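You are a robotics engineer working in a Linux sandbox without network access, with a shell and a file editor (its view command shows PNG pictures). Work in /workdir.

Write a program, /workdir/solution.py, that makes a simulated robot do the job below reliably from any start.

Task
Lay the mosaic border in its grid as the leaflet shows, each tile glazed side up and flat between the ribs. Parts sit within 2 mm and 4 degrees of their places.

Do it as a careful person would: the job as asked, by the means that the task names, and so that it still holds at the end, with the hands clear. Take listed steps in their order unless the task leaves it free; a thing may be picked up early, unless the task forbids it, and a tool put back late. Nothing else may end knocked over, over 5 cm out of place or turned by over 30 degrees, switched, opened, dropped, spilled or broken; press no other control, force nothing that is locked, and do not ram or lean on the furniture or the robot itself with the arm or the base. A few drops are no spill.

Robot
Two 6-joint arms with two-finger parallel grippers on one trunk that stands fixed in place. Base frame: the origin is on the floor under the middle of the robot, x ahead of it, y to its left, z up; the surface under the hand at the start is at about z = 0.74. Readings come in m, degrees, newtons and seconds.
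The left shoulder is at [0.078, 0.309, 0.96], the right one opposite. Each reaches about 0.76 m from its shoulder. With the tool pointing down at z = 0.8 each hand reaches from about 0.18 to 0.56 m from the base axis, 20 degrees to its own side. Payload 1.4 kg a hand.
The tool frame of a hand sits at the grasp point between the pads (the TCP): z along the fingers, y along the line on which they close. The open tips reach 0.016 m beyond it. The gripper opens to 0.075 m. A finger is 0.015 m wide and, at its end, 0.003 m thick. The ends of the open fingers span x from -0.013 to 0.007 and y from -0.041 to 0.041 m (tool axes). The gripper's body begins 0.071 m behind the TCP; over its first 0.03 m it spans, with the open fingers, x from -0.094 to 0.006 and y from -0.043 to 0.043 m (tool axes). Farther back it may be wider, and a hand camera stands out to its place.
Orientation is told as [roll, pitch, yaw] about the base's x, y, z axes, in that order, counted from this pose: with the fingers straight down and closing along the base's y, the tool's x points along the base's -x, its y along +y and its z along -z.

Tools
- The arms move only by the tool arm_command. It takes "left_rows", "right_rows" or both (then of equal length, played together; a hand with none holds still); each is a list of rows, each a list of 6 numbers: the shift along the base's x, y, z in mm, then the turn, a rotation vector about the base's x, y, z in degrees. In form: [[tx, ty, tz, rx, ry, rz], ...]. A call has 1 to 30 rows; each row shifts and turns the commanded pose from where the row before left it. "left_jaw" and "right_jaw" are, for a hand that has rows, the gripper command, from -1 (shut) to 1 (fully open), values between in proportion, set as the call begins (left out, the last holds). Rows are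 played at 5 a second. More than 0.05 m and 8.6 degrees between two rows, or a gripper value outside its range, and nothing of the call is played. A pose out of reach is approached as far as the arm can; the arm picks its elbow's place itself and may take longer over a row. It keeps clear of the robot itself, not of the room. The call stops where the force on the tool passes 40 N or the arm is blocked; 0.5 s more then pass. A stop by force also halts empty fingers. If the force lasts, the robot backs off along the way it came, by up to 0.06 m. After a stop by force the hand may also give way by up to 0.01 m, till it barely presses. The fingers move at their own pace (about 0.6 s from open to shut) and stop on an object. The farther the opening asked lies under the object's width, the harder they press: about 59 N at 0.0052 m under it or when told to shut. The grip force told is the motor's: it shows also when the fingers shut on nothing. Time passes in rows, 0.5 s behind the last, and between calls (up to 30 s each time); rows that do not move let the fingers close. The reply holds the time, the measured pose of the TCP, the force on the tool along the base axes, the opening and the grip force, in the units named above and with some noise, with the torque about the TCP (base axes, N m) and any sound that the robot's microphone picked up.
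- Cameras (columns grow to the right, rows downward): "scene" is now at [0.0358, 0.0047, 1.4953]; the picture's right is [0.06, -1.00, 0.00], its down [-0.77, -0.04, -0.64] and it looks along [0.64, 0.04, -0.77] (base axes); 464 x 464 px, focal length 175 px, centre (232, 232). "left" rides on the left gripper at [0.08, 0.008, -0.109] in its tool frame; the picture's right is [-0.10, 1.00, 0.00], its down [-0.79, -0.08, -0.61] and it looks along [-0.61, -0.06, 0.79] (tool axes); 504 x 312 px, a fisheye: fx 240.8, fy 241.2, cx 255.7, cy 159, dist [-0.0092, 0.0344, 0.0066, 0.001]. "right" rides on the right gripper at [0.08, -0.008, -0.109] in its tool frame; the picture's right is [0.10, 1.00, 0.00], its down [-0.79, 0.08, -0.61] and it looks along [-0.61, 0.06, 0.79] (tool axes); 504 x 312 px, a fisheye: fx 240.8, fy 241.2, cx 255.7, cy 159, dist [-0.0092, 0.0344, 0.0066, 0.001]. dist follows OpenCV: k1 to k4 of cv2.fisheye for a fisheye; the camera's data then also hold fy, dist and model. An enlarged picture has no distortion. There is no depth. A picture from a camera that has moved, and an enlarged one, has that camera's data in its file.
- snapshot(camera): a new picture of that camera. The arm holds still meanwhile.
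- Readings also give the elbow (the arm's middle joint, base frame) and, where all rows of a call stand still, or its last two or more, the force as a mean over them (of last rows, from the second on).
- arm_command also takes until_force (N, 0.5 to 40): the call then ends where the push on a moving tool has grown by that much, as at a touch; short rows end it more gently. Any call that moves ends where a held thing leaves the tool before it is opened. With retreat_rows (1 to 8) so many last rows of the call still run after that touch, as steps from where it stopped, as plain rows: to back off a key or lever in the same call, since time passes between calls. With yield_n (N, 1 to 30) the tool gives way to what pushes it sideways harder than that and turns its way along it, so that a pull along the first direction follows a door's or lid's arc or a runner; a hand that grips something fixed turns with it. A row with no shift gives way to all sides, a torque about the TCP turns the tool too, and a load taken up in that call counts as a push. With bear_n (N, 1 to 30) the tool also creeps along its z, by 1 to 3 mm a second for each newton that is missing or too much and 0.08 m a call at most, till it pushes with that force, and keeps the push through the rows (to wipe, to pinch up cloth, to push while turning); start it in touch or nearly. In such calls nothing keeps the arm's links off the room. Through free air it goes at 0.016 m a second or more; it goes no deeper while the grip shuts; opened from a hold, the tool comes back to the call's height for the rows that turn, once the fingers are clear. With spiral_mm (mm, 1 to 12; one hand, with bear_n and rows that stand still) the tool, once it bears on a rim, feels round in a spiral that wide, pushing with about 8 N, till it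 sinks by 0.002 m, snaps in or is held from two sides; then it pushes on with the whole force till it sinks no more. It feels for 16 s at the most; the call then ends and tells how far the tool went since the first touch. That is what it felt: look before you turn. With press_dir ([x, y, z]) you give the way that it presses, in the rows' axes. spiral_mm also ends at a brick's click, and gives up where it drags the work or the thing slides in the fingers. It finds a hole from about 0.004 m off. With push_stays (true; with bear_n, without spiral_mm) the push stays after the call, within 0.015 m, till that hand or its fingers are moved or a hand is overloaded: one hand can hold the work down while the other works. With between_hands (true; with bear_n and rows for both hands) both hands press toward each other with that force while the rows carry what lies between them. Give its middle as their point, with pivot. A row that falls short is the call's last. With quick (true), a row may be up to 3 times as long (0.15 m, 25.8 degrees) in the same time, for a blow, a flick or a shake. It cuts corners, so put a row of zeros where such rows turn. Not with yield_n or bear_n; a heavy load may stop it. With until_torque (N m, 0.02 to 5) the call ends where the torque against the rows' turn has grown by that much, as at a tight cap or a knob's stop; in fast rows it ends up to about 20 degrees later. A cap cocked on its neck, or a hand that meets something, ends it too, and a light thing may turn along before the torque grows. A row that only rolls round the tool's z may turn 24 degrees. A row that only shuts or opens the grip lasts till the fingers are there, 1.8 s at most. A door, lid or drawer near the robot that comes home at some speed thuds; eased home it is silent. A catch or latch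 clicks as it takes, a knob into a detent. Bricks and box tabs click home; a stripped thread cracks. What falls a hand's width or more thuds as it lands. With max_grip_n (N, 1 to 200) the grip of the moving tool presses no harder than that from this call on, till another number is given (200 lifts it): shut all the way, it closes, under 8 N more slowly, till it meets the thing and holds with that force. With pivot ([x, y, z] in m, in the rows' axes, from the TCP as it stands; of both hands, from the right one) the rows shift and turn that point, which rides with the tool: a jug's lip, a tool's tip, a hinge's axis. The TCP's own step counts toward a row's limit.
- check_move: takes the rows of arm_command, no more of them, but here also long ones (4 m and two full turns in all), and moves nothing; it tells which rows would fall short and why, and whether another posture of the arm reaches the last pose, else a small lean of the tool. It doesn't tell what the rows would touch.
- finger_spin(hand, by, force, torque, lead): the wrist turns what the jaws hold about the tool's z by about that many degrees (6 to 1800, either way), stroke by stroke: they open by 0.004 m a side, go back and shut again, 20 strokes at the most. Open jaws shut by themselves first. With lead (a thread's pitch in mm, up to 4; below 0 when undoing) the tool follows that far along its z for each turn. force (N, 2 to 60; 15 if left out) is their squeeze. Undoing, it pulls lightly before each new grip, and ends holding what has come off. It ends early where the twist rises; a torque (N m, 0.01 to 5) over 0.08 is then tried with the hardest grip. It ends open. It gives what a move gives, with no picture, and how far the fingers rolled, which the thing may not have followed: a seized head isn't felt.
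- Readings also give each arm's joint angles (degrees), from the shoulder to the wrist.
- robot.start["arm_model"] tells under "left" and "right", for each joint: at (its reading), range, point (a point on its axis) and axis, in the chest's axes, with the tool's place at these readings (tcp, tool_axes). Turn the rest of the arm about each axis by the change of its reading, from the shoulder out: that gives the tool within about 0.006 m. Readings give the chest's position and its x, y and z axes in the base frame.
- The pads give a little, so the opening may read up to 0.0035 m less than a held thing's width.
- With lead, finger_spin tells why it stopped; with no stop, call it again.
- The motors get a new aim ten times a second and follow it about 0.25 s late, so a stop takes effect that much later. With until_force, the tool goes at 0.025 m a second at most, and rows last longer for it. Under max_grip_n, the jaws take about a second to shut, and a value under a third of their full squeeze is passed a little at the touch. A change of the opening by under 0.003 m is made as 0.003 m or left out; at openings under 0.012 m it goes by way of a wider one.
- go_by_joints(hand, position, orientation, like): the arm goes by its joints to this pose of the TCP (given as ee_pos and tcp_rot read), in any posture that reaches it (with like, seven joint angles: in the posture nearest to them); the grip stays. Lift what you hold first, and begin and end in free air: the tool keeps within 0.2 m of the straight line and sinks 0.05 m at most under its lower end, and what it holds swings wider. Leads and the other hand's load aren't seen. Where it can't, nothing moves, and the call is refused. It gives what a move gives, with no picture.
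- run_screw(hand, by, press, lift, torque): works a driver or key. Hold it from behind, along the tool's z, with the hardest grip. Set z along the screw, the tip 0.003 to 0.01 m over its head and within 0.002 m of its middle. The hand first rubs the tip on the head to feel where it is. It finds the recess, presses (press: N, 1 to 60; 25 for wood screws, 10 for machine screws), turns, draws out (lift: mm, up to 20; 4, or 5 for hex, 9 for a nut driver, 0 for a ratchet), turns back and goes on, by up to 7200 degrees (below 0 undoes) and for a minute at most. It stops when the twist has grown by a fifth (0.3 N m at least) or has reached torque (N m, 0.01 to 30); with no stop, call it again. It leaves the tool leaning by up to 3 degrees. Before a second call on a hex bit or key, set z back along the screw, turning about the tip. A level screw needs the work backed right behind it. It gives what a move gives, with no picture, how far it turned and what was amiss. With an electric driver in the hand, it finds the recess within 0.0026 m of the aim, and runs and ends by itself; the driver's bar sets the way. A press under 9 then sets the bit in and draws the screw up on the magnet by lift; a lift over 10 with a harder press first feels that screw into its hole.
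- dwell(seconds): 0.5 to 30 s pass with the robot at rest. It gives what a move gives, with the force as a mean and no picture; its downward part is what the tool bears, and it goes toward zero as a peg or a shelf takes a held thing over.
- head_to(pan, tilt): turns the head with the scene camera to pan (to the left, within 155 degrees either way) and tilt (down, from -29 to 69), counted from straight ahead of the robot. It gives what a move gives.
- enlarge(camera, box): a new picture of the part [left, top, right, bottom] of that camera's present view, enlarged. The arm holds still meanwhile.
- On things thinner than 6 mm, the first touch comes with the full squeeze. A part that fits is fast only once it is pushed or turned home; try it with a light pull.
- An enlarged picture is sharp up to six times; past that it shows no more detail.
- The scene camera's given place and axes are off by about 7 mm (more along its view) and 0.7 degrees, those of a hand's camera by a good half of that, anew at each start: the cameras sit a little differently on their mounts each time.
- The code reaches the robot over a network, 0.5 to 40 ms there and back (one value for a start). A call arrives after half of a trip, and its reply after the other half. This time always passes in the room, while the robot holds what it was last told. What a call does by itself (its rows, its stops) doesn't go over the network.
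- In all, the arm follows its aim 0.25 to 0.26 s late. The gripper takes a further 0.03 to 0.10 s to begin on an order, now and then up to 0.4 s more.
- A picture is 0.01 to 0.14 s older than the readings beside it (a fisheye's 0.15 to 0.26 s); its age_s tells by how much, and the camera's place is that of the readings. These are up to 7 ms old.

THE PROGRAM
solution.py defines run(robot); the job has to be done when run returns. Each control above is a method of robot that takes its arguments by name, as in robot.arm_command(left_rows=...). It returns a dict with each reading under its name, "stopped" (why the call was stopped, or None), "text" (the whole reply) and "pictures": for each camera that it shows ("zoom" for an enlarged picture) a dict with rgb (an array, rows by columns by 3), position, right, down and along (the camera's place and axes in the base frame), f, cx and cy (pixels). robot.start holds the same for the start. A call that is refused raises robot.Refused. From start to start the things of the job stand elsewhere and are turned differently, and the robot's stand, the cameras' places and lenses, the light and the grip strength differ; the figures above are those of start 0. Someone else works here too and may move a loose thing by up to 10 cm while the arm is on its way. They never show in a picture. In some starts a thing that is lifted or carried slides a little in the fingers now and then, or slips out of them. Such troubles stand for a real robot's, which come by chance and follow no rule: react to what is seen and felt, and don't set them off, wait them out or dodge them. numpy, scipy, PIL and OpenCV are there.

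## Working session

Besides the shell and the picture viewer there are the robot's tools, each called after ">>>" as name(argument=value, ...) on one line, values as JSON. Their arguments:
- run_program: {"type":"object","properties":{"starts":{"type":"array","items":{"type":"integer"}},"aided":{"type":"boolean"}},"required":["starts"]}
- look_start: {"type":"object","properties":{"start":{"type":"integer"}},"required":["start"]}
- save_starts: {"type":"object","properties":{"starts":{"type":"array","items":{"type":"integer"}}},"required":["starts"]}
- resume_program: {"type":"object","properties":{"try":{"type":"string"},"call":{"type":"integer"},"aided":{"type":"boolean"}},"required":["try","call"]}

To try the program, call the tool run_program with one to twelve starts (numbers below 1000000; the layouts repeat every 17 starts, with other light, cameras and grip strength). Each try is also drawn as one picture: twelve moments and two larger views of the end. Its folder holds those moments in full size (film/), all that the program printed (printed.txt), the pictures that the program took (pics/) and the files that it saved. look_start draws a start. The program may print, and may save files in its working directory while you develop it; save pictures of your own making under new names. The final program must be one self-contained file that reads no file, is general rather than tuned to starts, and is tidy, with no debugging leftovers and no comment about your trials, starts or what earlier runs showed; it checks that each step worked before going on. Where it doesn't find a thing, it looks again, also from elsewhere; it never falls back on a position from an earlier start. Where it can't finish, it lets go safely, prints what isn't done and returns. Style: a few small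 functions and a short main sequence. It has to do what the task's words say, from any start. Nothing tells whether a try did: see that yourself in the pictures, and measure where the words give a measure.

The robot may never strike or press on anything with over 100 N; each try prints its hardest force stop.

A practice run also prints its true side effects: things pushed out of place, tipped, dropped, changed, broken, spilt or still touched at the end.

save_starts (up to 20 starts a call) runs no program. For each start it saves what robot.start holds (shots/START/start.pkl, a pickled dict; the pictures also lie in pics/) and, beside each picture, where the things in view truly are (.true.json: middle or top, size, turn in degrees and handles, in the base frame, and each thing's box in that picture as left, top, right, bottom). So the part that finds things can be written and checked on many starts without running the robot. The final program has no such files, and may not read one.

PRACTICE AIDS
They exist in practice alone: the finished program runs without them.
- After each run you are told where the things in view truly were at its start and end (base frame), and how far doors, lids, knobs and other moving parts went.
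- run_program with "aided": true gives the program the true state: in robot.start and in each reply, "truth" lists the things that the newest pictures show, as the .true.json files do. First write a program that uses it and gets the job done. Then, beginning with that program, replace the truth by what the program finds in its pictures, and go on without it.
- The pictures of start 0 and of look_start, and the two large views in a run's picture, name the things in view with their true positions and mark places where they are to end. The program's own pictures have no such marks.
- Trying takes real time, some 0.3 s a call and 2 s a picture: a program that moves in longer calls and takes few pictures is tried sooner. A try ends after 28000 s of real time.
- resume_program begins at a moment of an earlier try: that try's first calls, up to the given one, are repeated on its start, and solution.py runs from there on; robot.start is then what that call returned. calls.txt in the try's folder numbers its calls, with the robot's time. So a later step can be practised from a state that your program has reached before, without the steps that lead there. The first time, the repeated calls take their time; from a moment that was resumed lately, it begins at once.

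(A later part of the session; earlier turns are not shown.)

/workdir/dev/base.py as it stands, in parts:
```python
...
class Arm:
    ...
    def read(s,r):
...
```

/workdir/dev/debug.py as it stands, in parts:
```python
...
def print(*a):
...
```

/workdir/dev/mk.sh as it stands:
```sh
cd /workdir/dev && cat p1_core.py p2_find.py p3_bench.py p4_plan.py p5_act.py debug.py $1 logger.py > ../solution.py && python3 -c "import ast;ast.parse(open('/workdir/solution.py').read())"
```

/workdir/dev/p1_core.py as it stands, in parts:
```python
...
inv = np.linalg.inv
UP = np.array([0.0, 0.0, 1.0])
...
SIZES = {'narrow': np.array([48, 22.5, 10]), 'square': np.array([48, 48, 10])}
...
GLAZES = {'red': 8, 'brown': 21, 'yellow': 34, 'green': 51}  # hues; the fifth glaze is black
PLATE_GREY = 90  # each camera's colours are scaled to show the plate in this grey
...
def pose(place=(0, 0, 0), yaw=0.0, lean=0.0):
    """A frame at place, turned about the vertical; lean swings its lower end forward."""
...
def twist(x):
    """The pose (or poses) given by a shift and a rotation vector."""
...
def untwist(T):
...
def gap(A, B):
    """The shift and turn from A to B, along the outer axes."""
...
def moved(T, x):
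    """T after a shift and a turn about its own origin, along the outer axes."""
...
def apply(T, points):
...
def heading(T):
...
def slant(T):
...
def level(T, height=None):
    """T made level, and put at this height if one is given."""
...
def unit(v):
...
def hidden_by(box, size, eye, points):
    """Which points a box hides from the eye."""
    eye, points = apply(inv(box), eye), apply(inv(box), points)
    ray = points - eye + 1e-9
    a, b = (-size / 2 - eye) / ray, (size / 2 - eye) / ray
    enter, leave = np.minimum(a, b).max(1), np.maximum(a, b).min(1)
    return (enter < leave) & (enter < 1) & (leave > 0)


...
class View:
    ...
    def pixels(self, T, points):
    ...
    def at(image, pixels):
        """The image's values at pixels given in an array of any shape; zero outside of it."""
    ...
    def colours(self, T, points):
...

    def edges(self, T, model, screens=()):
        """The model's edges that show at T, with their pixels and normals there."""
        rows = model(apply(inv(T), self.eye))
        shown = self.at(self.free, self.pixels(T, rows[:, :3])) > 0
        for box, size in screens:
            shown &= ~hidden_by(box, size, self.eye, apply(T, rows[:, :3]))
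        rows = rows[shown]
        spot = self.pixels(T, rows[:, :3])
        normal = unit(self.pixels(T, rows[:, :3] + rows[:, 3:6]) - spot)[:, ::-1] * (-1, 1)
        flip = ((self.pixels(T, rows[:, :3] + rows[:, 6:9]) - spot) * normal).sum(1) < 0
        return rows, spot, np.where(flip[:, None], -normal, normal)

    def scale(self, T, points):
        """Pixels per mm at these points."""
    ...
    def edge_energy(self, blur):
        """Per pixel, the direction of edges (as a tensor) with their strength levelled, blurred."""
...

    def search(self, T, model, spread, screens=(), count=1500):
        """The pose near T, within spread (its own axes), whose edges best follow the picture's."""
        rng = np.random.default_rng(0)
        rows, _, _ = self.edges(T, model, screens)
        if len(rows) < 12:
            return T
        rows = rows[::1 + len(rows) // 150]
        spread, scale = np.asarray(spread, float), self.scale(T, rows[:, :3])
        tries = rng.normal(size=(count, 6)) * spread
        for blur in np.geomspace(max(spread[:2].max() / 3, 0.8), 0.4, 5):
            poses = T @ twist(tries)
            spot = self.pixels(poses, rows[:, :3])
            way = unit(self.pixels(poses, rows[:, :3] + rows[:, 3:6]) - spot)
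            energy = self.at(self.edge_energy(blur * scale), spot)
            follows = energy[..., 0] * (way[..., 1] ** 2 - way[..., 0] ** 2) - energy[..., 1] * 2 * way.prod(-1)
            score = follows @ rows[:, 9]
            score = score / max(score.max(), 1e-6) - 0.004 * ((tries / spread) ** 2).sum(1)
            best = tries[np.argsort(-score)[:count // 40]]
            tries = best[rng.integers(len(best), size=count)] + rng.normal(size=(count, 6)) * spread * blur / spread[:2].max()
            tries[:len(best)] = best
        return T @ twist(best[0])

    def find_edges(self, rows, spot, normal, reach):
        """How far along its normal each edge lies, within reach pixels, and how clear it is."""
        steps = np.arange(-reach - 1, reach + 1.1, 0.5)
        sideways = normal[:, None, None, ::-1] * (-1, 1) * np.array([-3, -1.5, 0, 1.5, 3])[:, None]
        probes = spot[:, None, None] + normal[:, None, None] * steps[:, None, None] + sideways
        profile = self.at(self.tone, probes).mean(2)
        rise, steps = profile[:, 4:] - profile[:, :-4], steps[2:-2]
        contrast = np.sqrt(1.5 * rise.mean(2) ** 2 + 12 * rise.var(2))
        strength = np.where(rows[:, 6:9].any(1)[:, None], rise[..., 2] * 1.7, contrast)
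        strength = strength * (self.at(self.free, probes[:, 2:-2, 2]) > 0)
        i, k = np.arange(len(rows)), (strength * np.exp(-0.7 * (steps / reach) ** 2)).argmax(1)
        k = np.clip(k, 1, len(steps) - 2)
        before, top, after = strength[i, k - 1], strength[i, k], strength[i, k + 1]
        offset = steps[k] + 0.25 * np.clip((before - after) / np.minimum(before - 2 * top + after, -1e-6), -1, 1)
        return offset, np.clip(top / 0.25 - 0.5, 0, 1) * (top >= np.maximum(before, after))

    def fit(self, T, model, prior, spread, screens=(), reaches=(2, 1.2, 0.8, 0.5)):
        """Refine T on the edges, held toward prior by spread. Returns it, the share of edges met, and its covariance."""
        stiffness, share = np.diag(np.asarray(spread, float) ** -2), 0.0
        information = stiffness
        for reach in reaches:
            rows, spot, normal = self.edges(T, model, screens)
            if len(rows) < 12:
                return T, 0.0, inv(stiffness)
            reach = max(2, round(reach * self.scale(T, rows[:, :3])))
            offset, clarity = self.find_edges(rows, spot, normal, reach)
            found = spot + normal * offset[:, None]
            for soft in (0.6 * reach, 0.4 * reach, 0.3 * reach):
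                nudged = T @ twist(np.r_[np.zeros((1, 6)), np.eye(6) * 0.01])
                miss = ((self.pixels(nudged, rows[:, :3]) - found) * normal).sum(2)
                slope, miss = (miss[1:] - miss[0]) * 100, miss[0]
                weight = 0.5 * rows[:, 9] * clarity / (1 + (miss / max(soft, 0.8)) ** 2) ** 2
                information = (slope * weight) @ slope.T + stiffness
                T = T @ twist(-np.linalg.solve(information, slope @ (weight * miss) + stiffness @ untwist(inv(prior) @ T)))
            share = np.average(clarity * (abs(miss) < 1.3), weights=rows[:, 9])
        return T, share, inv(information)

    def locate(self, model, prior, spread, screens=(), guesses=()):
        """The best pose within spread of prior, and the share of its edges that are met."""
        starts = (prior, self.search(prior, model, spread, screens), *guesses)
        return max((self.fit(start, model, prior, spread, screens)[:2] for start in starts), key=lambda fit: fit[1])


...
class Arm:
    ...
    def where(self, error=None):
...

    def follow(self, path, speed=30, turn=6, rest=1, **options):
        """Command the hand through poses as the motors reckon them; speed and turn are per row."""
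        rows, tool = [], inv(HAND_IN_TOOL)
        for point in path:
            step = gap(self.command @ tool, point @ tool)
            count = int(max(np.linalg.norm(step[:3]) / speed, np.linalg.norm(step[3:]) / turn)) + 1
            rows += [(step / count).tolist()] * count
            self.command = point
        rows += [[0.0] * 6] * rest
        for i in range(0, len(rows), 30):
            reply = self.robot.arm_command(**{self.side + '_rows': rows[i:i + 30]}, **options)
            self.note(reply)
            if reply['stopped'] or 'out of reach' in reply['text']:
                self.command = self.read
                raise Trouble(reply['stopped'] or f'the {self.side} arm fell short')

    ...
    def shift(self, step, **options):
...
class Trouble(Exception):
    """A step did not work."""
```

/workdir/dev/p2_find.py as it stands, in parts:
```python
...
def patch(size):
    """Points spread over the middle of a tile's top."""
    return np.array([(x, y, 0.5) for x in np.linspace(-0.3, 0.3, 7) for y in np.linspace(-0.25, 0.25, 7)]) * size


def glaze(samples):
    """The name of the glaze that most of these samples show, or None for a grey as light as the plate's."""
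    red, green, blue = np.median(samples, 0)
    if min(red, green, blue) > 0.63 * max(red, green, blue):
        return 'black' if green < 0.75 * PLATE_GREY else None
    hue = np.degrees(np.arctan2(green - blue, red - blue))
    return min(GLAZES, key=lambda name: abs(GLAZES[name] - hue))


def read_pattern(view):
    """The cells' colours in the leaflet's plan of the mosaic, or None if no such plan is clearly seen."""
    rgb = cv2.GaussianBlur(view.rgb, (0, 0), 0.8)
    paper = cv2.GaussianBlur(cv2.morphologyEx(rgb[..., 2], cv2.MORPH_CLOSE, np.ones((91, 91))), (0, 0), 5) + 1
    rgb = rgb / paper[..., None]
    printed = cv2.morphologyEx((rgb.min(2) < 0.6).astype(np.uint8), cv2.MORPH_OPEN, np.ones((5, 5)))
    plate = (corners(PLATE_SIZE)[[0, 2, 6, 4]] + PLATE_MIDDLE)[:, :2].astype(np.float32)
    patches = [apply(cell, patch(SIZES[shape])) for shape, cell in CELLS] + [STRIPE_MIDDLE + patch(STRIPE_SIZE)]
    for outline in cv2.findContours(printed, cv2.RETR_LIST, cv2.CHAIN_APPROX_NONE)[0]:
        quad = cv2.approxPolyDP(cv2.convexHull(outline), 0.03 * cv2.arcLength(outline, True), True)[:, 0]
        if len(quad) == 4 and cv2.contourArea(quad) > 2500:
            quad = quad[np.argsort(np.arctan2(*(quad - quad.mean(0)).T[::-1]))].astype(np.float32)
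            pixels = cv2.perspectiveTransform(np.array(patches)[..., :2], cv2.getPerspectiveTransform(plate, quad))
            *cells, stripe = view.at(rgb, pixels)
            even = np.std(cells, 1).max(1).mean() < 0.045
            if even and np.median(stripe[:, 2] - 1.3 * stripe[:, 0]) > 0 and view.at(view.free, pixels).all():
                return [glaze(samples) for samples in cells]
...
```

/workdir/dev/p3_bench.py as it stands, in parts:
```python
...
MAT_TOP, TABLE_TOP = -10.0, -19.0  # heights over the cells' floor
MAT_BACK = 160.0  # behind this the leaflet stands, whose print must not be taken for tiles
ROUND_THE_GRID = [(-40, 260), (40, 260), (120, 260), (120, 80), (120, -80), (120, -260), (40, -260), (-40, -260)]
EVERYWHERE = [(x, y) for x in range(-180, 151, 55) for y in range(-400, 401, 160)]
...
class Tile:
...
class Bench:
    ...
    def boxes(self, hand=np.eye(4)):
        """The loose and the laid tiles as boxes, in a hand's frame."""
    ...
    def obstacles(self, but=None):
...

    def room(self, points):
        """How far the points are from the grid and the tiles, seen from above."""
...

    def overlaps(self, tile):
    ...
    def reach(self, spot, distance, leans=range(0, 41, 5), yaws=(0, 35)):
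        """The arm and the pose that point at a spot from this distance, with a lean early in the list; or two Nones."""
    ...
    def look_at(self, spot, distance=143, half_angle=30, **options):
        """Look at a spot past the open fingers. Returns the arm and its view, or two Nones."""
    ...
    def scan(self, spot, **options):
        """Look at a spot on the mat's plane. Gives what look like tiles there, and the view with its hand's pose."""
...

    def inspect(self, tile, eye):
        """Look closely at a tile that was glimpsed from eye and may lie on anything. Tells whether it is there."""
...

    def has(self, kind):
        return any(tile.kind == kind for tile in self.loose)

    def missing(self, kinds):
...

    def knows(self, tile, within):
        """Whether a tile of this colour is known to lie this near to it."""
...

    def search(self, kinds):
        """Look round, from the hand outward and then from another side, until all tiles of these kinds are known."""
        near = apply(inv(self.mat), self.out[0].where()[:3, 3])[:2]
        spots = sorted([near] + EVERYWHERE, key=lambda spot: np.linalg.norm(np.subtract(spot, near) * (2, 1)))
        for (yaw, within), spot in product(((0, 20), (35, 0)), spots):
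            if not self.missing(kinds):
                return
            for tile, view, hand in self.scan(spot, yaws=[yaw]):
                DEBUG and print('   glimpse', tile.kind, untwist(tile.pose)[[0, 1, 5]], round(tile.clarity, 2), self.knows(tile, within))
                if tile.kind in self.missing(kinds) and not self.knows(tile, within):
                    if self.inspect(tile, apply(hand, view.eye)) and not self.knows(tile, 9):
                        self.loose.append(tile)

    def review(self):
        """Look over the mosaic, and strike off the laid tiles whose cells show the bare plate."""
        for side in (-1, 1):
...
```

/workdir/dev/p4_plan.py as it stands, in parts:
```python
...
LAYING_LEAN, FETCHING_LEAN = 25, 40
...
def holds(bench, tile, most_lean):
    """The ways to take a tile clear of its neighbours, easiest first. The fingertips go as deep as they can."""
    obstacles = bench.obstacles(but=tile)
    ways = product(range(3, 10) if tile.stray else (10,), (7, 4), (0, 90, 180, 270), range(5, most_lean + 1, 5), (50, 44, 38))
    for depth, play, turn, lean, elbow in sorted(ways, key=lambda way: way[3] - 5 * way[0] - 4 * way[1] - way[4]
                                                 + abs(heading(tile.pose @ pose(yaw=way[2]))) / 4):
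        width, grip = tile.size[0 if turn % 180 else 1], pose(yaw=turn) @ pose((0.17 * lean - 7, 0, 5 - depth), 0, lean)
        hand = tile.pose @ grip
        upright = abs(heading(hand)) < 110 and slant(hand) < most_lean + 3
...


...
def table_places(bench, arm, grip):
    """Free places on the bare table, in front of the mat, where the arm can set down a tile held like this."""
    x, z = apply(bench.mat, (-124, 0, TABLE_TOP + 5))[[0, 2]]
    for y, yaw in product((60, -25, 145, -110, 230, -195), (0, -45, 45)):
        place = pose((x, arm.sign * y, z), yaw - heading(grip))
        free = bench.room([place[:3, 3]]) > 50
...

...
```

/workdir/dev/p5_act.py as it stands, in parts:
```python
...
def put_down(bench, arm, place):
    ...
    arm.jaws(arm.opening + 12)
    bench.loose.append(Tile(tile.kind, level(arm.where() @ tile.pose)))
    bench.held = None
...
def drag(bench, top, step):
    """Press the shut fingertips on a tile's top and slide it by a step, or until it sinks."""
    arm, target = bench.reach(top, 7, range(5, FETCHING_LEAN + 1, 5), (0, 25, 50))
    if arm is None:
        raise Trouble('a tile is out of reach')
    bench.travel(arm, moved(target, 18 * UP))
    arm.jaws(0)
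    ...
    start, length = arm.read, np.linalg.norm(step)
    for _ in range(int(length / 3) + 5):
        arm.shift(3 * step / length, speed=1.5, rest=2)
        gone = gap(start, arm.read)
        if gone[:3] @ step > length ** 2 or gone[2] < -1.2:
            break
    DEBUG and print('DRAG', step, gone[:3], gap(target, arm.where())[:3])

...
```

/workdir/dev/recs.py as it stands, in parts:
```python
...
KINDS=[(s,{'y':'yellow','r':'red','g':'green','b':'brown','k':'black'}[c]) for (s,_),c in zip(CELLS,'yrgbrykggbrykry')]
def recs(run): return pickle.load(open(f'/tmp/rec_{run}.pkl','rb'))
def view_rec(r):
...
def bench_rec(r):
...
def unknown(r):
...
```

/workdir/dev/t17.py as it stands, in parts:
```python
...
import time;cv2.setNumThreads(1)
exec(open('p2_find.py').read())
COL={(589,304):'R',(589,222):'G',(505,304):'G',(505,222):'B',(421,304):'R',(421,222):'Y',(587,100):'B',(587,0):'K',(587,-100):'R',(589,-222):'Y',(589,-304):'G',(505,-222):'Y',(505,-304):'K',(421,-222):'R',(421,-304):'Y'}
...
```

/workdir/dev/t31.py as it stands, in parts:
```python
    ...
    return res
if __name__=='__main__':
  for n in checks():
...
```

View /workdir/pics/m.png

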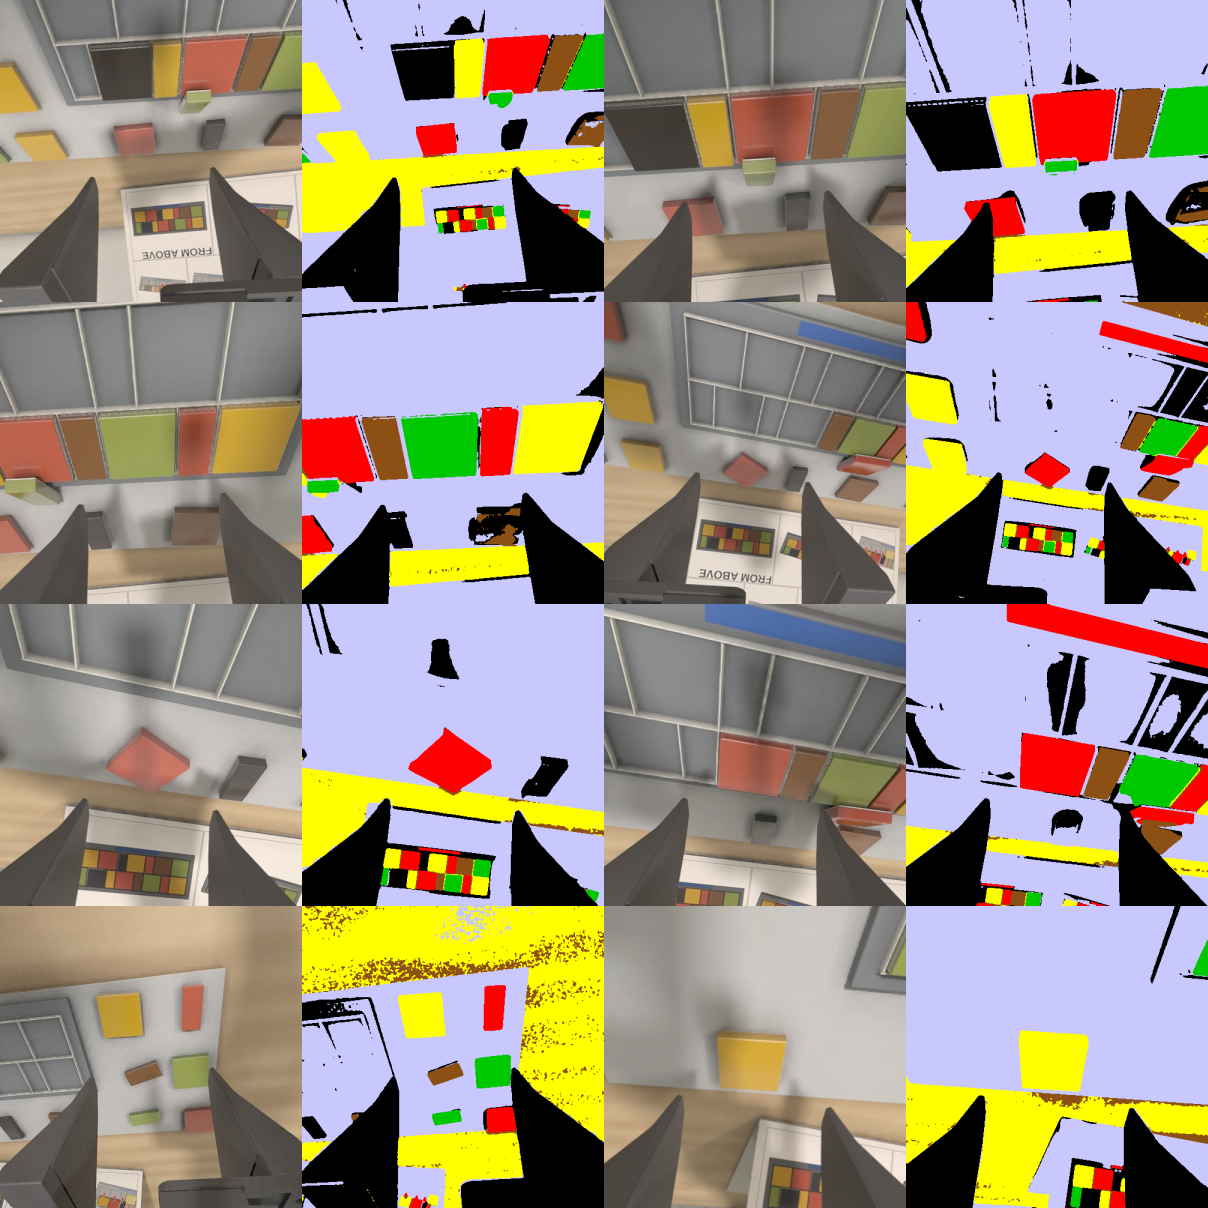

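```bash
cd /workdir/dev; cat /tmp/r2.txt | tail -n 1; cat > t41.py <<'E'
from recs import *
import time
NAMES=[*GLAZES,'black',None]
def classes(rgb):
    r,g,b=np.moveaxis(rgb,-1,0);hue=np.degrees(np.arctan2(g-b,r-b))
    k=abs(hue[...,None]-list(GLAZES.values())).argmin(-1)
    return np.where(b>0.66*rgb.max(-1),np.where(g<0.7*PLATE_GREY,4,5),k)
def hits(boxes,size,eye,rays):
    I=inv(boxes);e=(I[:,:3,:3]@eye+I[:,:3,3])[:,None].astype(np.float32);d=(rays@I[:,:3,:3].swapaxes(1,2)).astype(np.float32)+1e-9
    a,b=(-size.astype(np.float32)/2-e)/d,(size.astype(np.float32)/2-e)/d
    return np.minimum(a,b).max(2)<np.maximum(a,b).min(2)
def heights(b,P):
    h=np.full(P.shape[:-1],b.mat[2,3]+MAT_TOP)
    for box,size in b.obstacles():
        q=apply(inv(box),P.reshape(-1,3)).reshape(P.shape);inside=(abs(q[...,:2])<size[:2]/2+1.5).all(-1)
        h=np.where(inside,np.maximum(h,box[2,3]+size[2]/2),h)
    return h
def resting(b,size,xyz):
    flat=twist(np.c_[xyz[:,:2],np.zeros((len(xyz),3)),xyz[:,2]])
    feet=np.array([(x,y,0) for x in np.linspace(-.5,.5,9) for y in np.linspace(-.5,.5,7)])*size
    h=heights(b,apply(flat,feet*0.93)).astype(np.float32)
    S=np.array([(x,y,0) for x in np.linspace(-.6,.6,13) for y in np.linspace(-.6,.6,13)])
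    c=(h[:,None]-(S@feet.T).astype(np.float32)).max(2);k=c.argmin(1);s=np.degrees(np.arcsin(S[k]))
    return flat@twist(np.c_[np.zeros((len(k),2)),c.min(1)+5,s[:,1],-s[:,0],np.zeros(len(k))])
def find(b,v,hand,kind,spot,mode):
    size=SIZES[kind[0]];eye=apply(hand,v.eye);rng=np.random.default_rng(0)
    z=unit(spot-eye);x=unit(np.cross(z,UP));y=np.cross(z,x)
    rays=np.array([spot-eye+i*x+j*y for i in np.arange(-45,46,3) for j in np.arange(-45,46,3) if i*i+j*j<46**2])
    px=v.pixels(inv(hand),eye+rays);mine=classes(v.at(cv2.GaussianBlur(v.rgb,(0,0),1),px))==NAMES.index(kind[1]);care=v.at(v.free,px)>0
    for t,(box,sz) in zip([*b.loose,*b.laid.values()],b.boxes()):
        if t.kind[1]==kind[1]: care&=~hits(box[None],sz+5,eye,rays)[0]
    rays,mine=rays[care],mine[care]
    if mode=='P':
        X=np.c_[spot[:2]+rng.normal(size=(800,2))*14,rng.uniform(-90,90,800)];sp=np.array([5,5,12])
        make=lambda X:resting(b,size,X)
    else:
        sp=np.array([14,14,7,16,16,50]);X=rng.normal(size=(800,6))*sp;sp=sp/2.5
        make=lambda X:pose(spot)@twist(X*(1,1,1,0,0,1))@twist(X*(0,0,0,1,1,0))
    for k in (1,.6,.3,0):
        T=make(X);H=hits(T,size,eye,rays);sc=(H&mine).sum(1)/((H|mine).sum(1)+20)
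        o=np.argsort(-sc)[:40];best=X[o]
        if k: X=best[rng.integers(40,size=800)]+rng.normal(size=X.shape)*sp*k;X[:40]=best
    return T[o[0]],sc[o[0]],(H[o[0]]&mine).sum()/(H[o[0]].sum()+1)
if __name__=='__main__':
  for run in sys.argv[1:]:
    n=0
    for r in recs(run):
        if r['who']!='inspect': continue
        b=bench_rec(r);U=[u for u in unknown(r) if np.linalg.norm(u[1]-r['spot'])<35]
        if not U: continue
        n+=1
        if n>10 and n%6: continue
        v=view_rec(r);u=U[0]
        for kind in b.missing(KINDS):
            if kind[0]!=u[0]: continue
            out=f"{run} {r['call']} {kind[1]:6} tilt {u[3]:2} "
            for mode in 'PF':
                t0=time.time();T,sc,ins=find(b,v,r['hand'],kind,r['spot'],mode);t=Tile(kind,T)
                P,sh=v.locate(t.edges,inv(r['hand'])@T,(4,4,3,6,6,5));P=r['hand']@P
                out+=f"| {mode} iou {sc:.2f} in {ins:.2f} {(T[:3,3]-u[1]).round()} {slant(T):.0f} -> {sh:.2f} {(P[:3,3]-u[1]).round()} {slant(P):.0f} y{(heading(P)-u[2]+45)%90-45:.0f} "
            print(out,flush=True)
E
OMP_NUM_THREADS=1 timeout 570 python3 t41.py 022_start4 022_start7 021_start5 019_start10 018_start16
```

```text
019_start3 8 683
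022_start4 65 yellow tilt  8 | P iou 0.89 in 0.95 [ 1. -1.  1.] 0 -> 0.59 [ 1. -1.  0.] 7 y-0 | F iou 0.89 in 0.97 [ 3. -1. -3.] 12 -> 0.55 [ 2. -1. -0.] 7 y-0 
022_start4 185 green  tilt  6 | P iou 0.92 in 0.98 [-1. -0.  3.] 0 -> 0.79 [ 0. -0.  2.] 4 y0 | F iou 0.90 in 0.96 [-0.  1.  3.] 5 -> 0.76 [ 0. -0.  2.] 4 y1 
022_start4 271 red    tilt  0 | P iou 0.90 in 0.97 [ 3. -1.  1.] 0 -> 0.79 [-0. -1.  3.] 1 y0 | F iou 0.90 in 1.00 [ 3. -1. -1.] 5 -> 0.79 [-0. -1.  3.] 1 y0 
022_start4 424 green  tilt 36 | P iou 0.25 in 0.35 [ 2. -1.  2.] 37 -> 0.84 [ 1. -1.  1.] 36 y0 | F iou 0.33 in 0.50 [  6.   1. -17.] 46 -> 0.91 [  8.   2. -16.] 50 y3 
022_start4 438 green  tilt 36 | P iou 0.36 in 0.47 [ 1. -4.  2.] 37 -> 0.65 [ 1. -1.  1.] 37 y-1 | F iou 0.41 in 0.59 [  3. -13. -12.] 51 -> 0.45 [  2. -13. -12.] 52 y35 
022_start4 526 green  tilt 36 | P iou 0.24 in 0.33 [ 1. -1.  2.] 37 -> 0.78 [ 1. -3.  1.] 36 y0 | F iou 0.32 in 0.50 [ 10.  -2. -18.] 50 -> 0.39 [  8.   0. -20.] 54 y1 
022_start4 546 green  tilt 36 | P iou 0.34 in 0.46 [ 0. -2.  2.] 37 -> 0.76 [ 1. -2.  0.] 36 y-0 | F iou 0.35 in 0.48 [ 13.  -7. -17.] 36 -> 0.57 [ 12.  -7. -16.] 40 y-3 
022_start4 562 green  tilt 36 | P iou 0.46 in 0.63 [-1. -2.  2.] 37 -> 0.84 [ 0. -2.  1.] 36 y-0 | F iou 0.48 in 0.71 [ 16.  -4. -19.] 40 -> 0.18 [ 15.  -5. -19.] 40 y-6 
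022_start4 639 green  tilt 30 | P iou 0.68 in 0.88 [ 0. -1.  1.] 30 -> 0.83 [ 1. -1.  1.] 30 y-0 | F iou 0.69 in 0.93 [ 8. -1. -7.] 27 -> 0.61 [ 8. -1. -7.] 29 y-0 
022_start4 643 green  tilt 30 | P iou 0.70 in 0.91 [-0. -1.  1.] 30 -> 0.90 [ 1. -1.  1.] 31 y0 | F iou 0.70 in 0.95 [ 14.  -0. -13.] 27 -> 0.60 [ 14.  -0. -13.] 27 y-0 
022_start4 665 green  tilt 30 | P iou 0.65 in 0.85 [2. 0. 1.] 30 -> 0.81 [ 1. -2.  1.] 30 y0 | F iou 0.70 in 0.95 [ 9. -1. -9.] 33 -> 0.51 [ 8. -2. -5.] 26 y1 
022_start4 801 green  tilt 29 | P iou 0.70 in 0.92 [-2. -0.  1.] 30 -> 0.88 [ 0. -1.  1.] 29 y0 | F iou 0.68 in 0.89 [ 5.  0. -3.] 26 -> 0.83 [ 2. -0. -1.] 29 y-0 
022_start4 923 green  tilt 29 | P iou 0.64 in 0.83 [-3. -0.  1.] 30 -> 0.91 [ 0. -0.  1.] 29 y0 | F iou 0.69 in 0.96 [ 10.   0. -10.] 33 -> 0.46 [ 10.   1. -11.] 30 y2 
022_start4 1072 green  tilt 28 | P iou 0.70 in 0.92 [-1.  0.  2.] 30 -> 0.87 [ 1. -0.  2.] 28 y0 | F iou 0.67 in 0.88 [ 5. -1. -4.] 30 -> 0.62 [ 3. -0. -1.] 27 y-0 
022_start4 1206 green  tilt 28 | P iou 0.73 in 0.95 [-2. -0.  2.] 30 -> 0.87 [ 1. -0.  2.] 28 y0 | F iou 0.69 in 0.91 [ 12.  -0. -12.] 24 -> 0.44 [ 13.  -0. -11.] 25 y2 
022_start4 1294 green  tilt 27 | P iou 0.75 in 0.98 [-2. -3.  2.] 30 -> 0.90 [-0. -3.  1.] 28 y-0 | F iou 0.72 in 0.94 [-1. -2.  2.] 28 -> 0.88 [-0. -3.  1.] 28 y-0 
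022_start4 1452 green  tilt 27 | P iou 0.64 in 0.81 [ 4. -3.  0.] 24 -> 0.88 [ 2. -2.  1.] 27 y-0 | F iou 0.70 in 0.92 [ 7. -3. -5.] 29 -> 0.79 [ 3. -2. -0.] 27 y-0 
022_start7 96 red    tilt  0 | P iou 0.80 in 0.95 [-2.  0.  0.] 0 -> 0.64 [-2.  0.  2.] 1 y-0 | F iou 0.81 in 0.97 [-2.  0.  4.] 16 -> 0.63 [-1.  0.  4.] 15 y-0 
022_start7 202 brown  tilt 31 | P iou 0.74 in 0.86 [-0.  1.  3.] 37 -> 0.74 [-1.  1.  1.] 36 y-0 | F iou 0.78 in 0.92 [ 5.  0. -9.] 31 -> 0.66 [ 3.  1. -5.] 28 y-1 
022_start7 570 yellow tilt  0 | P iou 0.84 in 0.98 [ 2.  0. -0.] 0 -> 0.99 [ 1. -0. -1.] 1 y1 | F iou 0.82 in 0.97 [ 2. -0.  1.] 9 -> 0.87 [ 0. -1.  0.] 5 y1 
021_start5 75 yellow tilt  0 | P iou 0.91 in 0.99 [-1.  0. -0.] 0 -> 0.74 [-2.  0. -2.] 1 y-0 | F iou 0.91 in 0.98 [-2.  0. -0.] 7 -> 0.74 [-2.  0. -1.] 1 y-0 
021_start5 149 green  tilt  0 | P iou 0.90 in 0.96 [ 1. -0. -0.] 0 -> 0.70 [-1. -1.  2.] 3 y-0 | F iou 0.92 in 0.99 [ 6. -1. -8.] 4 -> 0.67 [ 5.  1. -7.] 5 y-1 
021_start5 267 red    tilt  0 | P iou 0.87 in 0.95 [ 0. -1. -0.] 0 -> 0.88 [-0. -2. -1.] 0 y-0 | F iou 0.88 in 0.97 [ 4. -1. -4.] 6 -> 0.86 [-0. -2. -1.] 0 y-0 
021_start5 339 yellow tilt  0 | P iou 0.85 in 0.98 [ 0. -1.  1.] 0 -> 0.69 [-1. -1.  3.] 3 y0 | F iou 0.82 in 0.94 [-0. -2.  3.] 2 -> 0.71 [-1. -1.  4.] 4 y0 
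021_start5 408 black  tilt  5 | P iou 0.62 in 0.66 [-2. -3.  3.] 0 -> 0.76 [-2. -2.  2.] 5 y0 | F iou 0.64 in 0.71 [ 2. -2.  0.] 14 -> 0.81 [-2. -2.  3.] 6 y0 
021_start5 423 black  tilt  0 | P iou 0.57 in 0.61 [ 2. -2.  5.] 0 -> 0.81 [-1. -2.  1.] 3 y0 | F iou 0.61 in 0.67 [ 1. -1.  3.] 17 -> 0.79 [-1. -2.  2.] 3 y0 
021_start5 514 green  tilt 12 | P iou 0.77 in 0.89 [-2.  2.  4.] 0 -> 0.80 [-3.  1.  4.] 3 y1 | F iou 0.81 in 0.99 [  4.   3. -15.] 5 -> 0.43 [  4.   4. -15.] 6 y0 
021_start5 599 green  tilt  0 | P iou 0.91 in 0.98 [ 0. -1.  1.] 0 -> 0.77 [-1. -1.  2.] 1 y0 | F iou 0.91 in 0.98 [ 0. -2.  3.] 8 -> 0.82 [-1. -1.  3.] 2 y1 
019_start10 62 yellow tilt  0 | P iou 0.90 in 0.97 [-1. -0.  0.] 0 -> 0.79 [-2. -1. -1.] 0 y0 | F iou 0.88 in 0.96 [-3. -1.  1.] 15 -> 0.70 [-2. -0. -0.] 2 y0 
019_start10 442 green  tilt  0 | P iou 0.86 in 0.92 [0. 0. 5.] 0 -> 0.78 [0. 0. 5.] 2 y0 | F iou 0.89 in 0.98 [ 2.  0. -1.] 11 -> 0.86 [-2.  0.  5.] 3 y0 
019_start10 573 red    tilt  0 | P iou 0.82 in 0.93 [-1.  0.  5.] 0 -> 0.74 [-4. -0.  6.] 4 y0 | F iou 0.83 in 0.95 [-2.  1.  2.] 12 -> 0.79 [-4. -0.  6.] 4 y0 
018_start16 70 yellow tilt  0 | P iou 0.89 in 0.98 [-2.  2.  0.] 0 -> 0.77 [-1.  2. -1.] 0 y1 | F iou 0.89 in 1.00 [ 0.  2. -3.] 5 -> 0.73 [-1.  2. -1.] 1 y1 
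018_start16 217 red    tilt  0 | P iou 0.91 in 0.99 [ 3. -2. -0.] 0 -> 0.85 [ 4. -2. -0.] 0 y0 | F iou 0.91 in 1.00 [ 3. -2. -2.] 3 -> 0.86 [ 4. -2. -1.] 0 y0 
018_start16 650 yellow tilt  0 | P iou 0.62 in 0.97 [ 2. -6.  0.] 0 -> 0.82 [ 2. -5. -1.] 1 y0 | F iou 0.63 in 0.82 [-6. -6. 18.] 33 -> 0.27 [-8. -7. 17.] 34 y2 
```

```bash
cd /workdir/dev; mkdir -p old/v22 && cp p?_*.py old/v22/; python3 - <<'E'
import re
def sub(f,a,b):
    s=open(f).read();assert s.count(a)==1,(f,a,s.count(a));open(f,'w').write(s.replace(a,b))
f='p1_core.py'
sub(f,'''    """Which points a box hides from the eye."""
    eye, points = apply(inv(box), eye), apply(inv(box), points)
    ray = points - eye + 1e-9
    a, b = (-size / 2 - eye) / ray, (size / 2 - eye) / ray
    enter, leave = np.minimum(a, b).max(1), np.maximum(a, b).min(1)
    return (enter < leave) & (enter < 1) & (leave > 0)
''','''    """Which points a box (or each of several) hides from the eye."""
    eye, points = apply(inv(box), [eye]), apply(inv(box), points)
    ray = points - eye + 1e-9
    a, b = (-size / 2 - eye) / ray, (size / 2 - eye) / ray
    enter, leave = np.minimum(a, b).max(-1), np.maximum(a, b).min(-1)
    return (enter < leave) & (enter < 1) & (leave > 0)


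def lattice(x, y, count):
    """Level points that fill a rectangle with these half sides."""
    return np.array(list(product(np.linspace(-x, x, count), np.linspace(-y, y, count), [0])))


def evolve(score, spread, widths, count):
    """The best of many random tries within spread. Each round scatters the best ones by that share of it."""
    rng = np.random.default_rng(0)
    tries = rng.normal(size=(count, len(spread))) * spread
    for width in widths:
        best = tries[np.argsort(-score(tries, width))[:count // 40]]
        tries = best[rng.integers(len(best), size=count)] + rng.normal(size=tries.shape) * spread * width
        tries[:len(best)] = best
    return best[0]
''')
s=open(f).read()
a=s.index("    def search(self, T, model");b=s.index("    def find_edges")
s=s[:a]+'''    def search(self, T, model, spread, screens=()):
        """The pose near T, within spread (its own axes), whose edges best follow the picture's."""
        rows, _, _ = self.edges(T, model, screens)
        if len(rows) < 12:
            return T
        rows, extent = rows[::1 + len(rows) // 150], max(spread[:2])

        def score(tries, width):
            poses = T @ twist(tries)
            spot = self.pixels(poses, rows[:, :3])
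            way = unit(self.pixels(poses, rows[:, :3] + rows[:, 3:6]) - spot)
            energy = self.at(self.edge_energy(width * extent * self.scale(T, rows[:, :3])), spot)
            follows = energy[..., 0] * (way[..., 1] ** 2 - way[..., 0] ** 2) - energy[..., 1] * 2 * way.prod(-1)
            total = follows @ rows[:, 9]
            return total / max(total.max(), 1e-6) - 0.004 * ((tries / spread) ** 2).sum(1)

        return T @ twist(evolve(score, spread, np.geomspace(max(extent / 3, 0.8), 0.4, 5) / extent, 1500))

'''+s[b:]
open(f,'w').write(s)
sub(f,'''        """Refine T on the edges, held toward prior by spread. Returns it, the share of edges met, and its covariance."""
        stiffness, share = np.diag(np.asarray(spread, float) ** -2), 0.0
        information = stiffness
''','''        """Refine T on the edges, held toward prior by spread. Returns it and the share of edges that are met."""
        stiffness = np.diag(np.asarray(spread, float) ** -2)
''')
sub(f,"return T, 0.0, inv(stiffness)","return T, 0.0")
sub(f,'''            share = np.average(clarity * (abs(miss) < 1.3), weights=rows[:, 9])
        return T, share, inv(information)
''','''        return T, np.average(clarity * (abs(miss) < 1.3), weights=rows[:, 9])
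''')
sub(f,"screens=(), guesses=()):","screens=()):")
sub(f,"(prior, self.search(prior, model, spread, screens), *guesses)","prior, self.search(prior, model, spread, screens)")
sub(f,"spread, screens)[:2] for","spread, screens) for")
f='p2_find.py' if "def follow" in open('p2_find.py').read() else 'p1_core.py'
sub(f,"if reply['stopped'] or 'out of reach' in reply['text']:","if reply['stopped'] or (path and 'out of reach' in reply['text']):")
f='p2_find.py'
sub(f,"    return np.array([(x, y, 0.5) for x in np.linspace(-0.3, 0.3, 7) for y in np.linspace(-0.25, 0.25, 7)]) * size","    return (lattice(0.3, 0.25, 7) + UP / 2) * size")
s=open(f).read()
a=s.index("def glaze(");b=s.index("def read_pattern")
s=s[:a]+'''def glazes(colours):
    """The name of the glaze for each colour; it is empty for a grey as light as the plate's."""
    red, green, blue = np.transpose(colours)
    hue = np.degrees(np.arctan2(green - blue, red - blue))
    vivid = np.array(list(GLAZES))[abs(np.subtract.outer(hue, list(GLAZES.values()))).argmin(-1)]
    return np.where(blue < 0.63 * np.maximum(red, green), vivid, np.where(green < 0.75 * PLATE_GREY, 'black', ''))


def glaze(samples):
    return str(glazes(np.median(samples, 0)))


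'''+s[b:]
open(f,'w').write(s)

f='p3_bench.py'
sub(f,'''MAT_BACK = 160.0  # behind this the leaflet stands, whose print must not be taken for tiles
''','''MAT_MIDDLE, MAT_SIZE = (42, 0, -14.5), np.array([236, 680, 9])
MAT_BACK = 160.0  # behind this the leaflet stands, whose print must not be taken for tiles
''')
sub(f,'''    def room(self, points):''','''    def supports(self, but=None):
        table = self.mat @ pose(UP * (TABLE_TOP - 10)), np.array([2000, 2000, 20])
        return [table, (self.mat @ pose(MAT_MIDDLE), MAT_SIZE), *self.obstacles(but)]

    def resting(self, size, places):
        """The poses in which a tile comes to rest at these places (x, y, yaw), on whatever lies there."""
        flat, feet = twist(np.insert(places, [2, 2, 2], 0, axis=1)), lattice(*size[:2] / 2, 8)
        points = apply(flat, 0.93 * feet).reshape(-1, 3)
        ground = [(abs(apply(inv(box), points)) < extent / 2 + 1.5)[:, :2].all(1) * (box[2, 3] + extent[2] / 2)
                  for box, extent in self.supports()]
        slopes = lattice(0.6, 0.6, 13)
        heights = (np.max(ground, 0).reshape(len(flat), 1, -1) - slopes @ feet.T).max(2)
        pitch, roll, zero = np.degrees(np.arcsin(slopes[heights.argmin(1)])).T
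        return flat @ twist(np.c_[zero, zero, heights.min(1) + size[2] / 2, roll, -pitch, zero])

    def room(self, points):''')
s=open(f).read()
a=s.index("    def inspect(");b=s.index("    def has(")
s=s[:a]+'''    def unexplained(self, view, hand, colour, points):
        """Those of the points that no finger and no known tile of this colour hides, and which of them show that colour."""
        for tile, (box, size) in zip([*self.loose, *self.laid.values()], self.boxes()):
            if tile.kind[1] == colour:
                points = points[~hidden_by(box, size + 5, apply(hand, view.eye), points)]
        points = points[view.at(view.free, view.pixels(inv(hand), points)) > 0]
        return points, glazes(view.colours(inv(hand), points)) == colour

    def inspect(self, kind, glimpse, eye):
        """Look closely where a tile was glimpsed from eye. It may lie on anything; if it is there, note it."""
        ray = (eye - glimpse[:3, 3]) / (eye[2] - glimpse[2, 3])
        spot, tile = glimpse[:3, 3] + 5 * ray, Tile(kind, glimpse)
        arm, view = self.look_at(spot, 65, 26)
        if arm is None:
            return
        hand = arm.where()
        eye = apply(hand, view.eye)
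        points, shows = self.unexplained(view, hand, kind[1], spot + 0.3 * (spot - eye) + lattice(75, 55, 36))

        def rest(tries):
            return self.resting(tile.size, np.add(tries, (*spot[:2], 0)))

        def likeness(tries, _):
            covered = hidden_by(rest(tries), tile.size, eye, points)
            return (covered & shows).sum(1) / ((covered | shows).sum(1) + 20)

        # The bare table may have a glaze's hue, so a tile that lies there is known by its edges alone.
        starts = rest([evolve(likeness, (14, 14, 60), (0.3, 0.2, 0.1, 0), 800)])[0], moved(glimpse, (TABLE_TOP - MAT_TOP) * ray)
        fits = [view.locate(tile.edges, inv(hand) @ start, (4, 4, 3, 6, 6, 5)) for start in starts]
        place, share = max(fits, key=lambda fit: fit[1])
        tile.pose = hand @ place
        tile.stray = slant(tile.pose) > 4 or self.overlaps(tile)
        fresh = (hidden_by(tile.pose, tile.size, eye, points) & shows).sum()
        DEBUG and print('INSPECT', kind, untwist(tile.pose), [round(float(f[1]), 2) for f in fits], fresh, tile.stray, TRUTH(tile.pose))
        if share > 0.5 and fresh > 12:
            self.loose.append(tile if tile.stray else replace(tile, pose=level(tile.pose)))

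'''+s[b:]
a=s.index("    def knows(");b=s.index("    def review(")
s=s[:a]+'''    def search(self, kinds):
        """Look round, from the hand outward and then from another side, until all tiles of these kinds are known."""
        near = apply(inv(self.mat), self.out[0].where()[:3, 3])[:2]
        spots = sorted([near] + EVERYWHERE, key=lambda spot: np.linalg.norm(np.subtract(spot, near) * (2, 1)))
        for yaw, spot in product((0, 35), spots):
            if not self.missing(kinds):
                return
            for tile, view, hand in self.scan(spot, yaws=[yaw]):
                for kind in sorted(self.missing(kinds), key=lambda kind: kind != tile.kind):
                    _, shows = self.unexplained(view, hand, tile.kind[1], apply(tile.pose, patch(tile.size)))
                    DEBUG and print('   glimpse', tile.kind, untwist(tile.pose)[[0, 1, 5]], round(tile.clarity, 2), shows.sum())
                    if kind[1] == tile.kind[1] and shows.sum() > 12:
                        self.inspect(kind, tile.pose, apply(hand, view.eye))

'''+s[b:]
open(f,'w').write(s)

f='p4_plan.py'
sub(f,"    obstacles = bench.obstacles(but=tile)\n","    obstacles = bench.supports(but=tile) if tile.stray else bench.obstacles(but=tile)\n")
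sub(f,'''        width, grip = tile.size[0 if turn % 180 else 1], pose(yaw=turn) @ pose((0.17 * lean - 7, 0, 5 - depth), 0, lean)
''','''        lean -= np.degrees(np.arcsin((tile.pose @ pose(yaw=turn))[2, 0]))
        width, grip = tile.size[0 if turn % 180 else 1], pose(yaw=turn) @ pose((0.17 * lean - 7, 0, 5 - depth), 0, lean)
''')
sub(f,'''    x, z = apply(bench.mat, (-124, 0, TABLE_TOP + 5))[[0, 2]]
''','''    dip = max(0, slant(grip) - FETCHING_LEAN)  # the tile goes down far end first where the hand would lean too much
    x, z = apply(bench.mat, (-124, 0, TABLE_TOP + 5 + 0.42 * dip))[[0, 2]]
''')
sub(f,"place = pose((x, arm.sign * y, z), yaw - heading(grip))","place = pose((x, arm.sign * y, z), yaw, -dip) @ pose(yaw=-heading(grip))")
f='p5_act.py'
sub(f,"level(arm.where() @ tile.pose)))","level(arm.where() @ tile.pose, bench.mat[2, 3] + TABLE_TOP + 5)))")
sub(f,'''    arm, target = bench.reach(top, 7, range(5, FETCHING_LEAN + 1, 5), (0, 25, 50))
    if arm is None:
        raise Trouble('a tile is out of reach')
''','''    margin = np.array([max(step[0], 0) + 15, step[1], 0])
    arm, target = bench.reach(top + margin, 7, range(5, FETCHING_LEAN + 1, 5), (0, 25, 50))
    if arm is None:
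        raise Trouble('a tile is out of reach')
    target = moved(target, -margin)
''')
sub(f,'''    for _ in range(int(length / 3) + 5):
        arm.shift(3 * step / length, speed=1.5, rest=2)
        gone = gap(start, arm.read)
        if gone[:3] @ step > length ** 2 or gone[2] < -1.2:
            break
''','''    for asked in range(3, int(length) + 16, 3):
        arm.shift(3 * step / length, speed=1.5, rest=2)
        gone = gap(start, arm.read)
        if not asked - 18 < gone[:3] @ step / length < length or gone[2] < -1.2:
            break
''')
E
grep -n "guesses=\|\.fit(" p*.py | cut -c1-170
cat > t42.py <<'E'
from recs import *
import time
def TRUTH(p): return ''
DEBUG=1;_p=print;said=[]
def print(*a): said.append(a)
class A:
    def __init__(s,h): s.where=lambda:h
for run in sys.argv[1:]:
    R=recs(run);n=0;seen={}
    for i,r in enumerate(R):
        if r['who']!='inspect': continue
        b=bench_rec(r);U=[u for u in unknown(r) if np.linalg.norm(u[1]-r['spot'])<40]
        key=tuple((r['spot'][:2]/25).round());seen[key]=seen.get(key,0)+1
        if seen[key]>3: continue
        v=view_rec(r);s=next(q for q in R[i::-1] if q['who']=='scan');eye=apply(s['hand'],s['view']['eye'])
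        ray=(eye-r['spot'])/(eye[2]-r['spot'][2]);g=pose(r['spot']-5*ray)
        for kind in b.missing(KINDS):
            b=bench_rec(r);b.look_at=lambda *a:(A(r['hand']),v);k=len(b.loose);t0=time.time()
            b.inspect(kind,g,eye);a=said[-1]
            _p(run,r['call'],*kind,a[3],a[4],a[5],'ACCEPT' if len(b.loose)>k else '',[(u[0],(a[2][:3]-u[1]).round(),u[3]) for u in U],round(time.time()-t0,1),flush=True)
E
export OMP_NUM_THREADS=1; timeout 560 python3 t42.py 022_start4 021_start5 019_start3 > /tmp/a.txt & timeout 560 python3 t42.py 022_start7 019_start10 018_start16 > /tmp/b.txt; wait; cat /tmp/a.txt /tmp/b.txt | sed 's/array//'
```

```text
p1_core.py:342:        return max((self.fit(start, model, prior, spread, screens) for start in starts), key=lambda fit: fit[1])
p5_act.py:68:        shifts.append(untwist(inv(tile.pose) @ view.fit(now, tile.edges, tile.pose, (2, 2, 0.02, 0.05, 0.05, 1))[0]))
p5_act.py:110:        shares[x, y] = view.fit(rest, tile.rim, rest, (0.7, 0.7, 0.5, 0.7, 0.7, 0.7), reaches=(1.5, 1, 0.7, 0.5))[1]Traceback (most recent call last):
  File "/workdir/dev/t42.py", line 19, in <module>
    b.inspect(kind,g,eye);a=said[-1]
                            ~~~~^^^^
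IndexError: list index out of range
Traceback (most recent call last):
  File "/workdir/dev/t42.py", line 19, in <module>
    b.inspect(kind,g,eye);a=said[-1]
                            ~~~~^^^^
IndexError: list index out of range
```

```bash
cd /workdir/dev; sed -i 's/^class A:/import recs as RM;RM.DEBUG=1;RM.print=print;RM.TRUTH=TRUTH\nrecs=RM.recs\nclass A:/' t42.py
export OMP_NUM_THREADS=1; timeout 560 python3 t42.py 022_start4 021_start5 019_start3 > /tmp/a.txt & timeout 560 python3 t42.py 022_start7 019_start10 018_start16 > /tmp/b.txt; wait; cat /tmp/a.txt /tmp/b.txt | sed 's/array//'
```

```text
022_start4 65 square yellow [0.61, 0.11] 345 True ACCEPT [('square', ([ 1., -1.,  0.]), 8)] 1.6
022_start4 185 square green [0.8, 0.49] 325 True ACCEPT [('square', ([ 0., -0.,  2.]), 6)] 1.5
022_start4 271 square red [0.85, 0.61] 373 True ACCEPT [('square', ([-0., -1.,  3.]), 0)] 1.4
022_start4 424 narrow green [0.84, 0.2] 31 True ACCEPT [('narrow', ([ 1., -1.,  1.]), 36)] 1.3
022_start4 438 narrow green [0.78, 0.25] 39 True ACCEPT [('narrow', ([ 1., -1.,  1.]), 36)] 1.2
022_start4 526 narrow green [0.84, 0.4] 33 True ACCEPT [('narrow', ([ 0., -3.,  1.]), 36)] 1.3
022_start4 546 narrow green [0.78, 0.3] 32 True ACCEPT [('narrow', ([ 1., -2.,  0.]), 36)] 1.3
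022_start4 608 narrow green [0.0, 0.53] 0 True  [] 1.2
022_start4 751 narrow green [0.33, 0.35] 0 True  [('narrow', ([-17., -31., -25.]), 30)] 1.4
022_start4 755 narrow green [0.83, 0.33] 81 True ACCEPT [('narrow', ([ 1., -0.,  2.]), 30)] 1.3
022_start4 767 narrow green [0.03, 0.48] 0 True  [] 1.2
022_start4 915 narrow green [0.74, 0.55] 86 True ACCEPT [('narrow', ([-0., -1.,  1.]), 29)] 1.4
022_start4 939 narrow green [0.05, 0.44] 0 True  [] 1.2
022_start4 1080 narrow green [0.05, 0.49] 0 True  [] 1.3
022_start4 1136 narrow green [0.83, 0.26] 75 True ACCEPT [('narrow', ([-1., -2.,  3.]), 28)] 1.4
022_start4 1212 narrow green [0.06, 0.46] 0 True  [] 1.2
022_start4 1234 narrow green [0.02, 0.51] 0 True  [] 1.2
022_start4 1298 narrow green [0.53, 0.5] 4 True  [] 1.1
021_start5 75 square yellow [0.75, 0.42] 296 False ACCEPT [('square', ([-2.,  0., -2.]), 0)] 1.4
021_start5 149 square green [0.68, 0.46] 376 True ACCEPT [('square', ([-2., -0.,  3.]), 0)] 1.4
021_start5 267 square red [0.9, 0.75] 311 False ACCEPT [('square', ([-0., -2., -1.]), 0)] 1.4
021_start5 339 narrow yellow [0.63, 0.18] 169 True ACCEPT [('narrow', ([-1., -1.,  3.]), 0)] 1.2
021_start5 408 square black [0.71, 0.67] 303 True ACCEPT [('square', ([-2., -3.,  2.]), 5)] 1.4
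021_start5 423 square black [0.87, 0.47] 275 True ACCEPT [('square', ([-1., -2.,  1.]), 0)] 1.4
021_start5 514 narrow green [0.66, 0.37] 134 True ACCEPT [('narrow', ([-2.,  2.,  1.]), 12)] 1.2
021_start5 599 square green [0.71, 0.43] 343 True ACCEPT [('square', ([-1., -1.,  2.]), 0)] 1.3
022_start7 96 narrow red [0.67, 0.32] 136 False ACCEPT [('narrow', ([-2.,  0.,  2.]), 0)] 1.4
022_start7 202 narrow brown [0.61, 0.26] 134 True ACCEPT [('narrow', ([-2.,  1.,  3.]), 31)] 1.4
022_start7 390 square red [0.68, 0.17] 0 True  [] 1.2
022_start7 394 square red [0.49, 0.07] 0 True  [] 1.2
022_start7 398 square red [0.69, 0.29] 0 True  [] 1.2
022_start7 570 square red [0.03, 0.39] 0 True  [('narrow', ([ 5., -1., -9.]), 0)] 1.3
022_start7 570 narrow yellow [0.94, 0.54] 139 False ACCEPT [('narrow', ([ 1., -0., -1.]), 0)] 1.3
022_start7 596 square red [0.06, 0.55] 0 True  [] 1.3
022_start7 680 square red [0.06, 0.49] 0 True  [] 1.2
022_start7 684 square red [0.07, 0.62] 0 True  [] 1.2
022_start7 708 square red [0.02, 0.43] 0 True  [] 1.4
022_start7 717 square red [0.07, 0.6] 0 True  [] 1.3
022_start7 721 square red [0.07, 0.54] 0 True  [] 1.2
022_start7 950 square red [0.09, 0.57] 0 True  [] 1.2
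022_start7 1127 square red [0.03, 0.11] 0 True  [] 1.4
022_start7 1297 square red [0.05, 0.21] 0 True  [] 1.4
019_start10 62 square yellow [0.77, 0.65] 294 False ACCEPT [('square', ([-2., -1., -1.]), 0)] 1.4
019_start10 442 square green [0.76, 0.58] 318 True ACCEPT [('square', ([-2.,  0.,  5.]), 0)] 1.4
019_start10 573 narrow red [0.79, 0.58] 166 True ACCEPT [('narrow', ([-4., -0.,  6.]), 0)] 1.2
018_start16 70 square yellow [0.77, 0.6] 295 False ACCEPT [('square', ([-1.,  2., -1.]), 0)] 1.4
018_start16 217 square red [0.85, 0.62] 314 False ACCEPT [('square', ([ 4., -2., -0.]), 0)] 1.4
018_start16 650 square yellow [0.81, 0.63] 317 False ACCEPT [('square', ([ 2., -5., -1.]), 0)] 1.4
```

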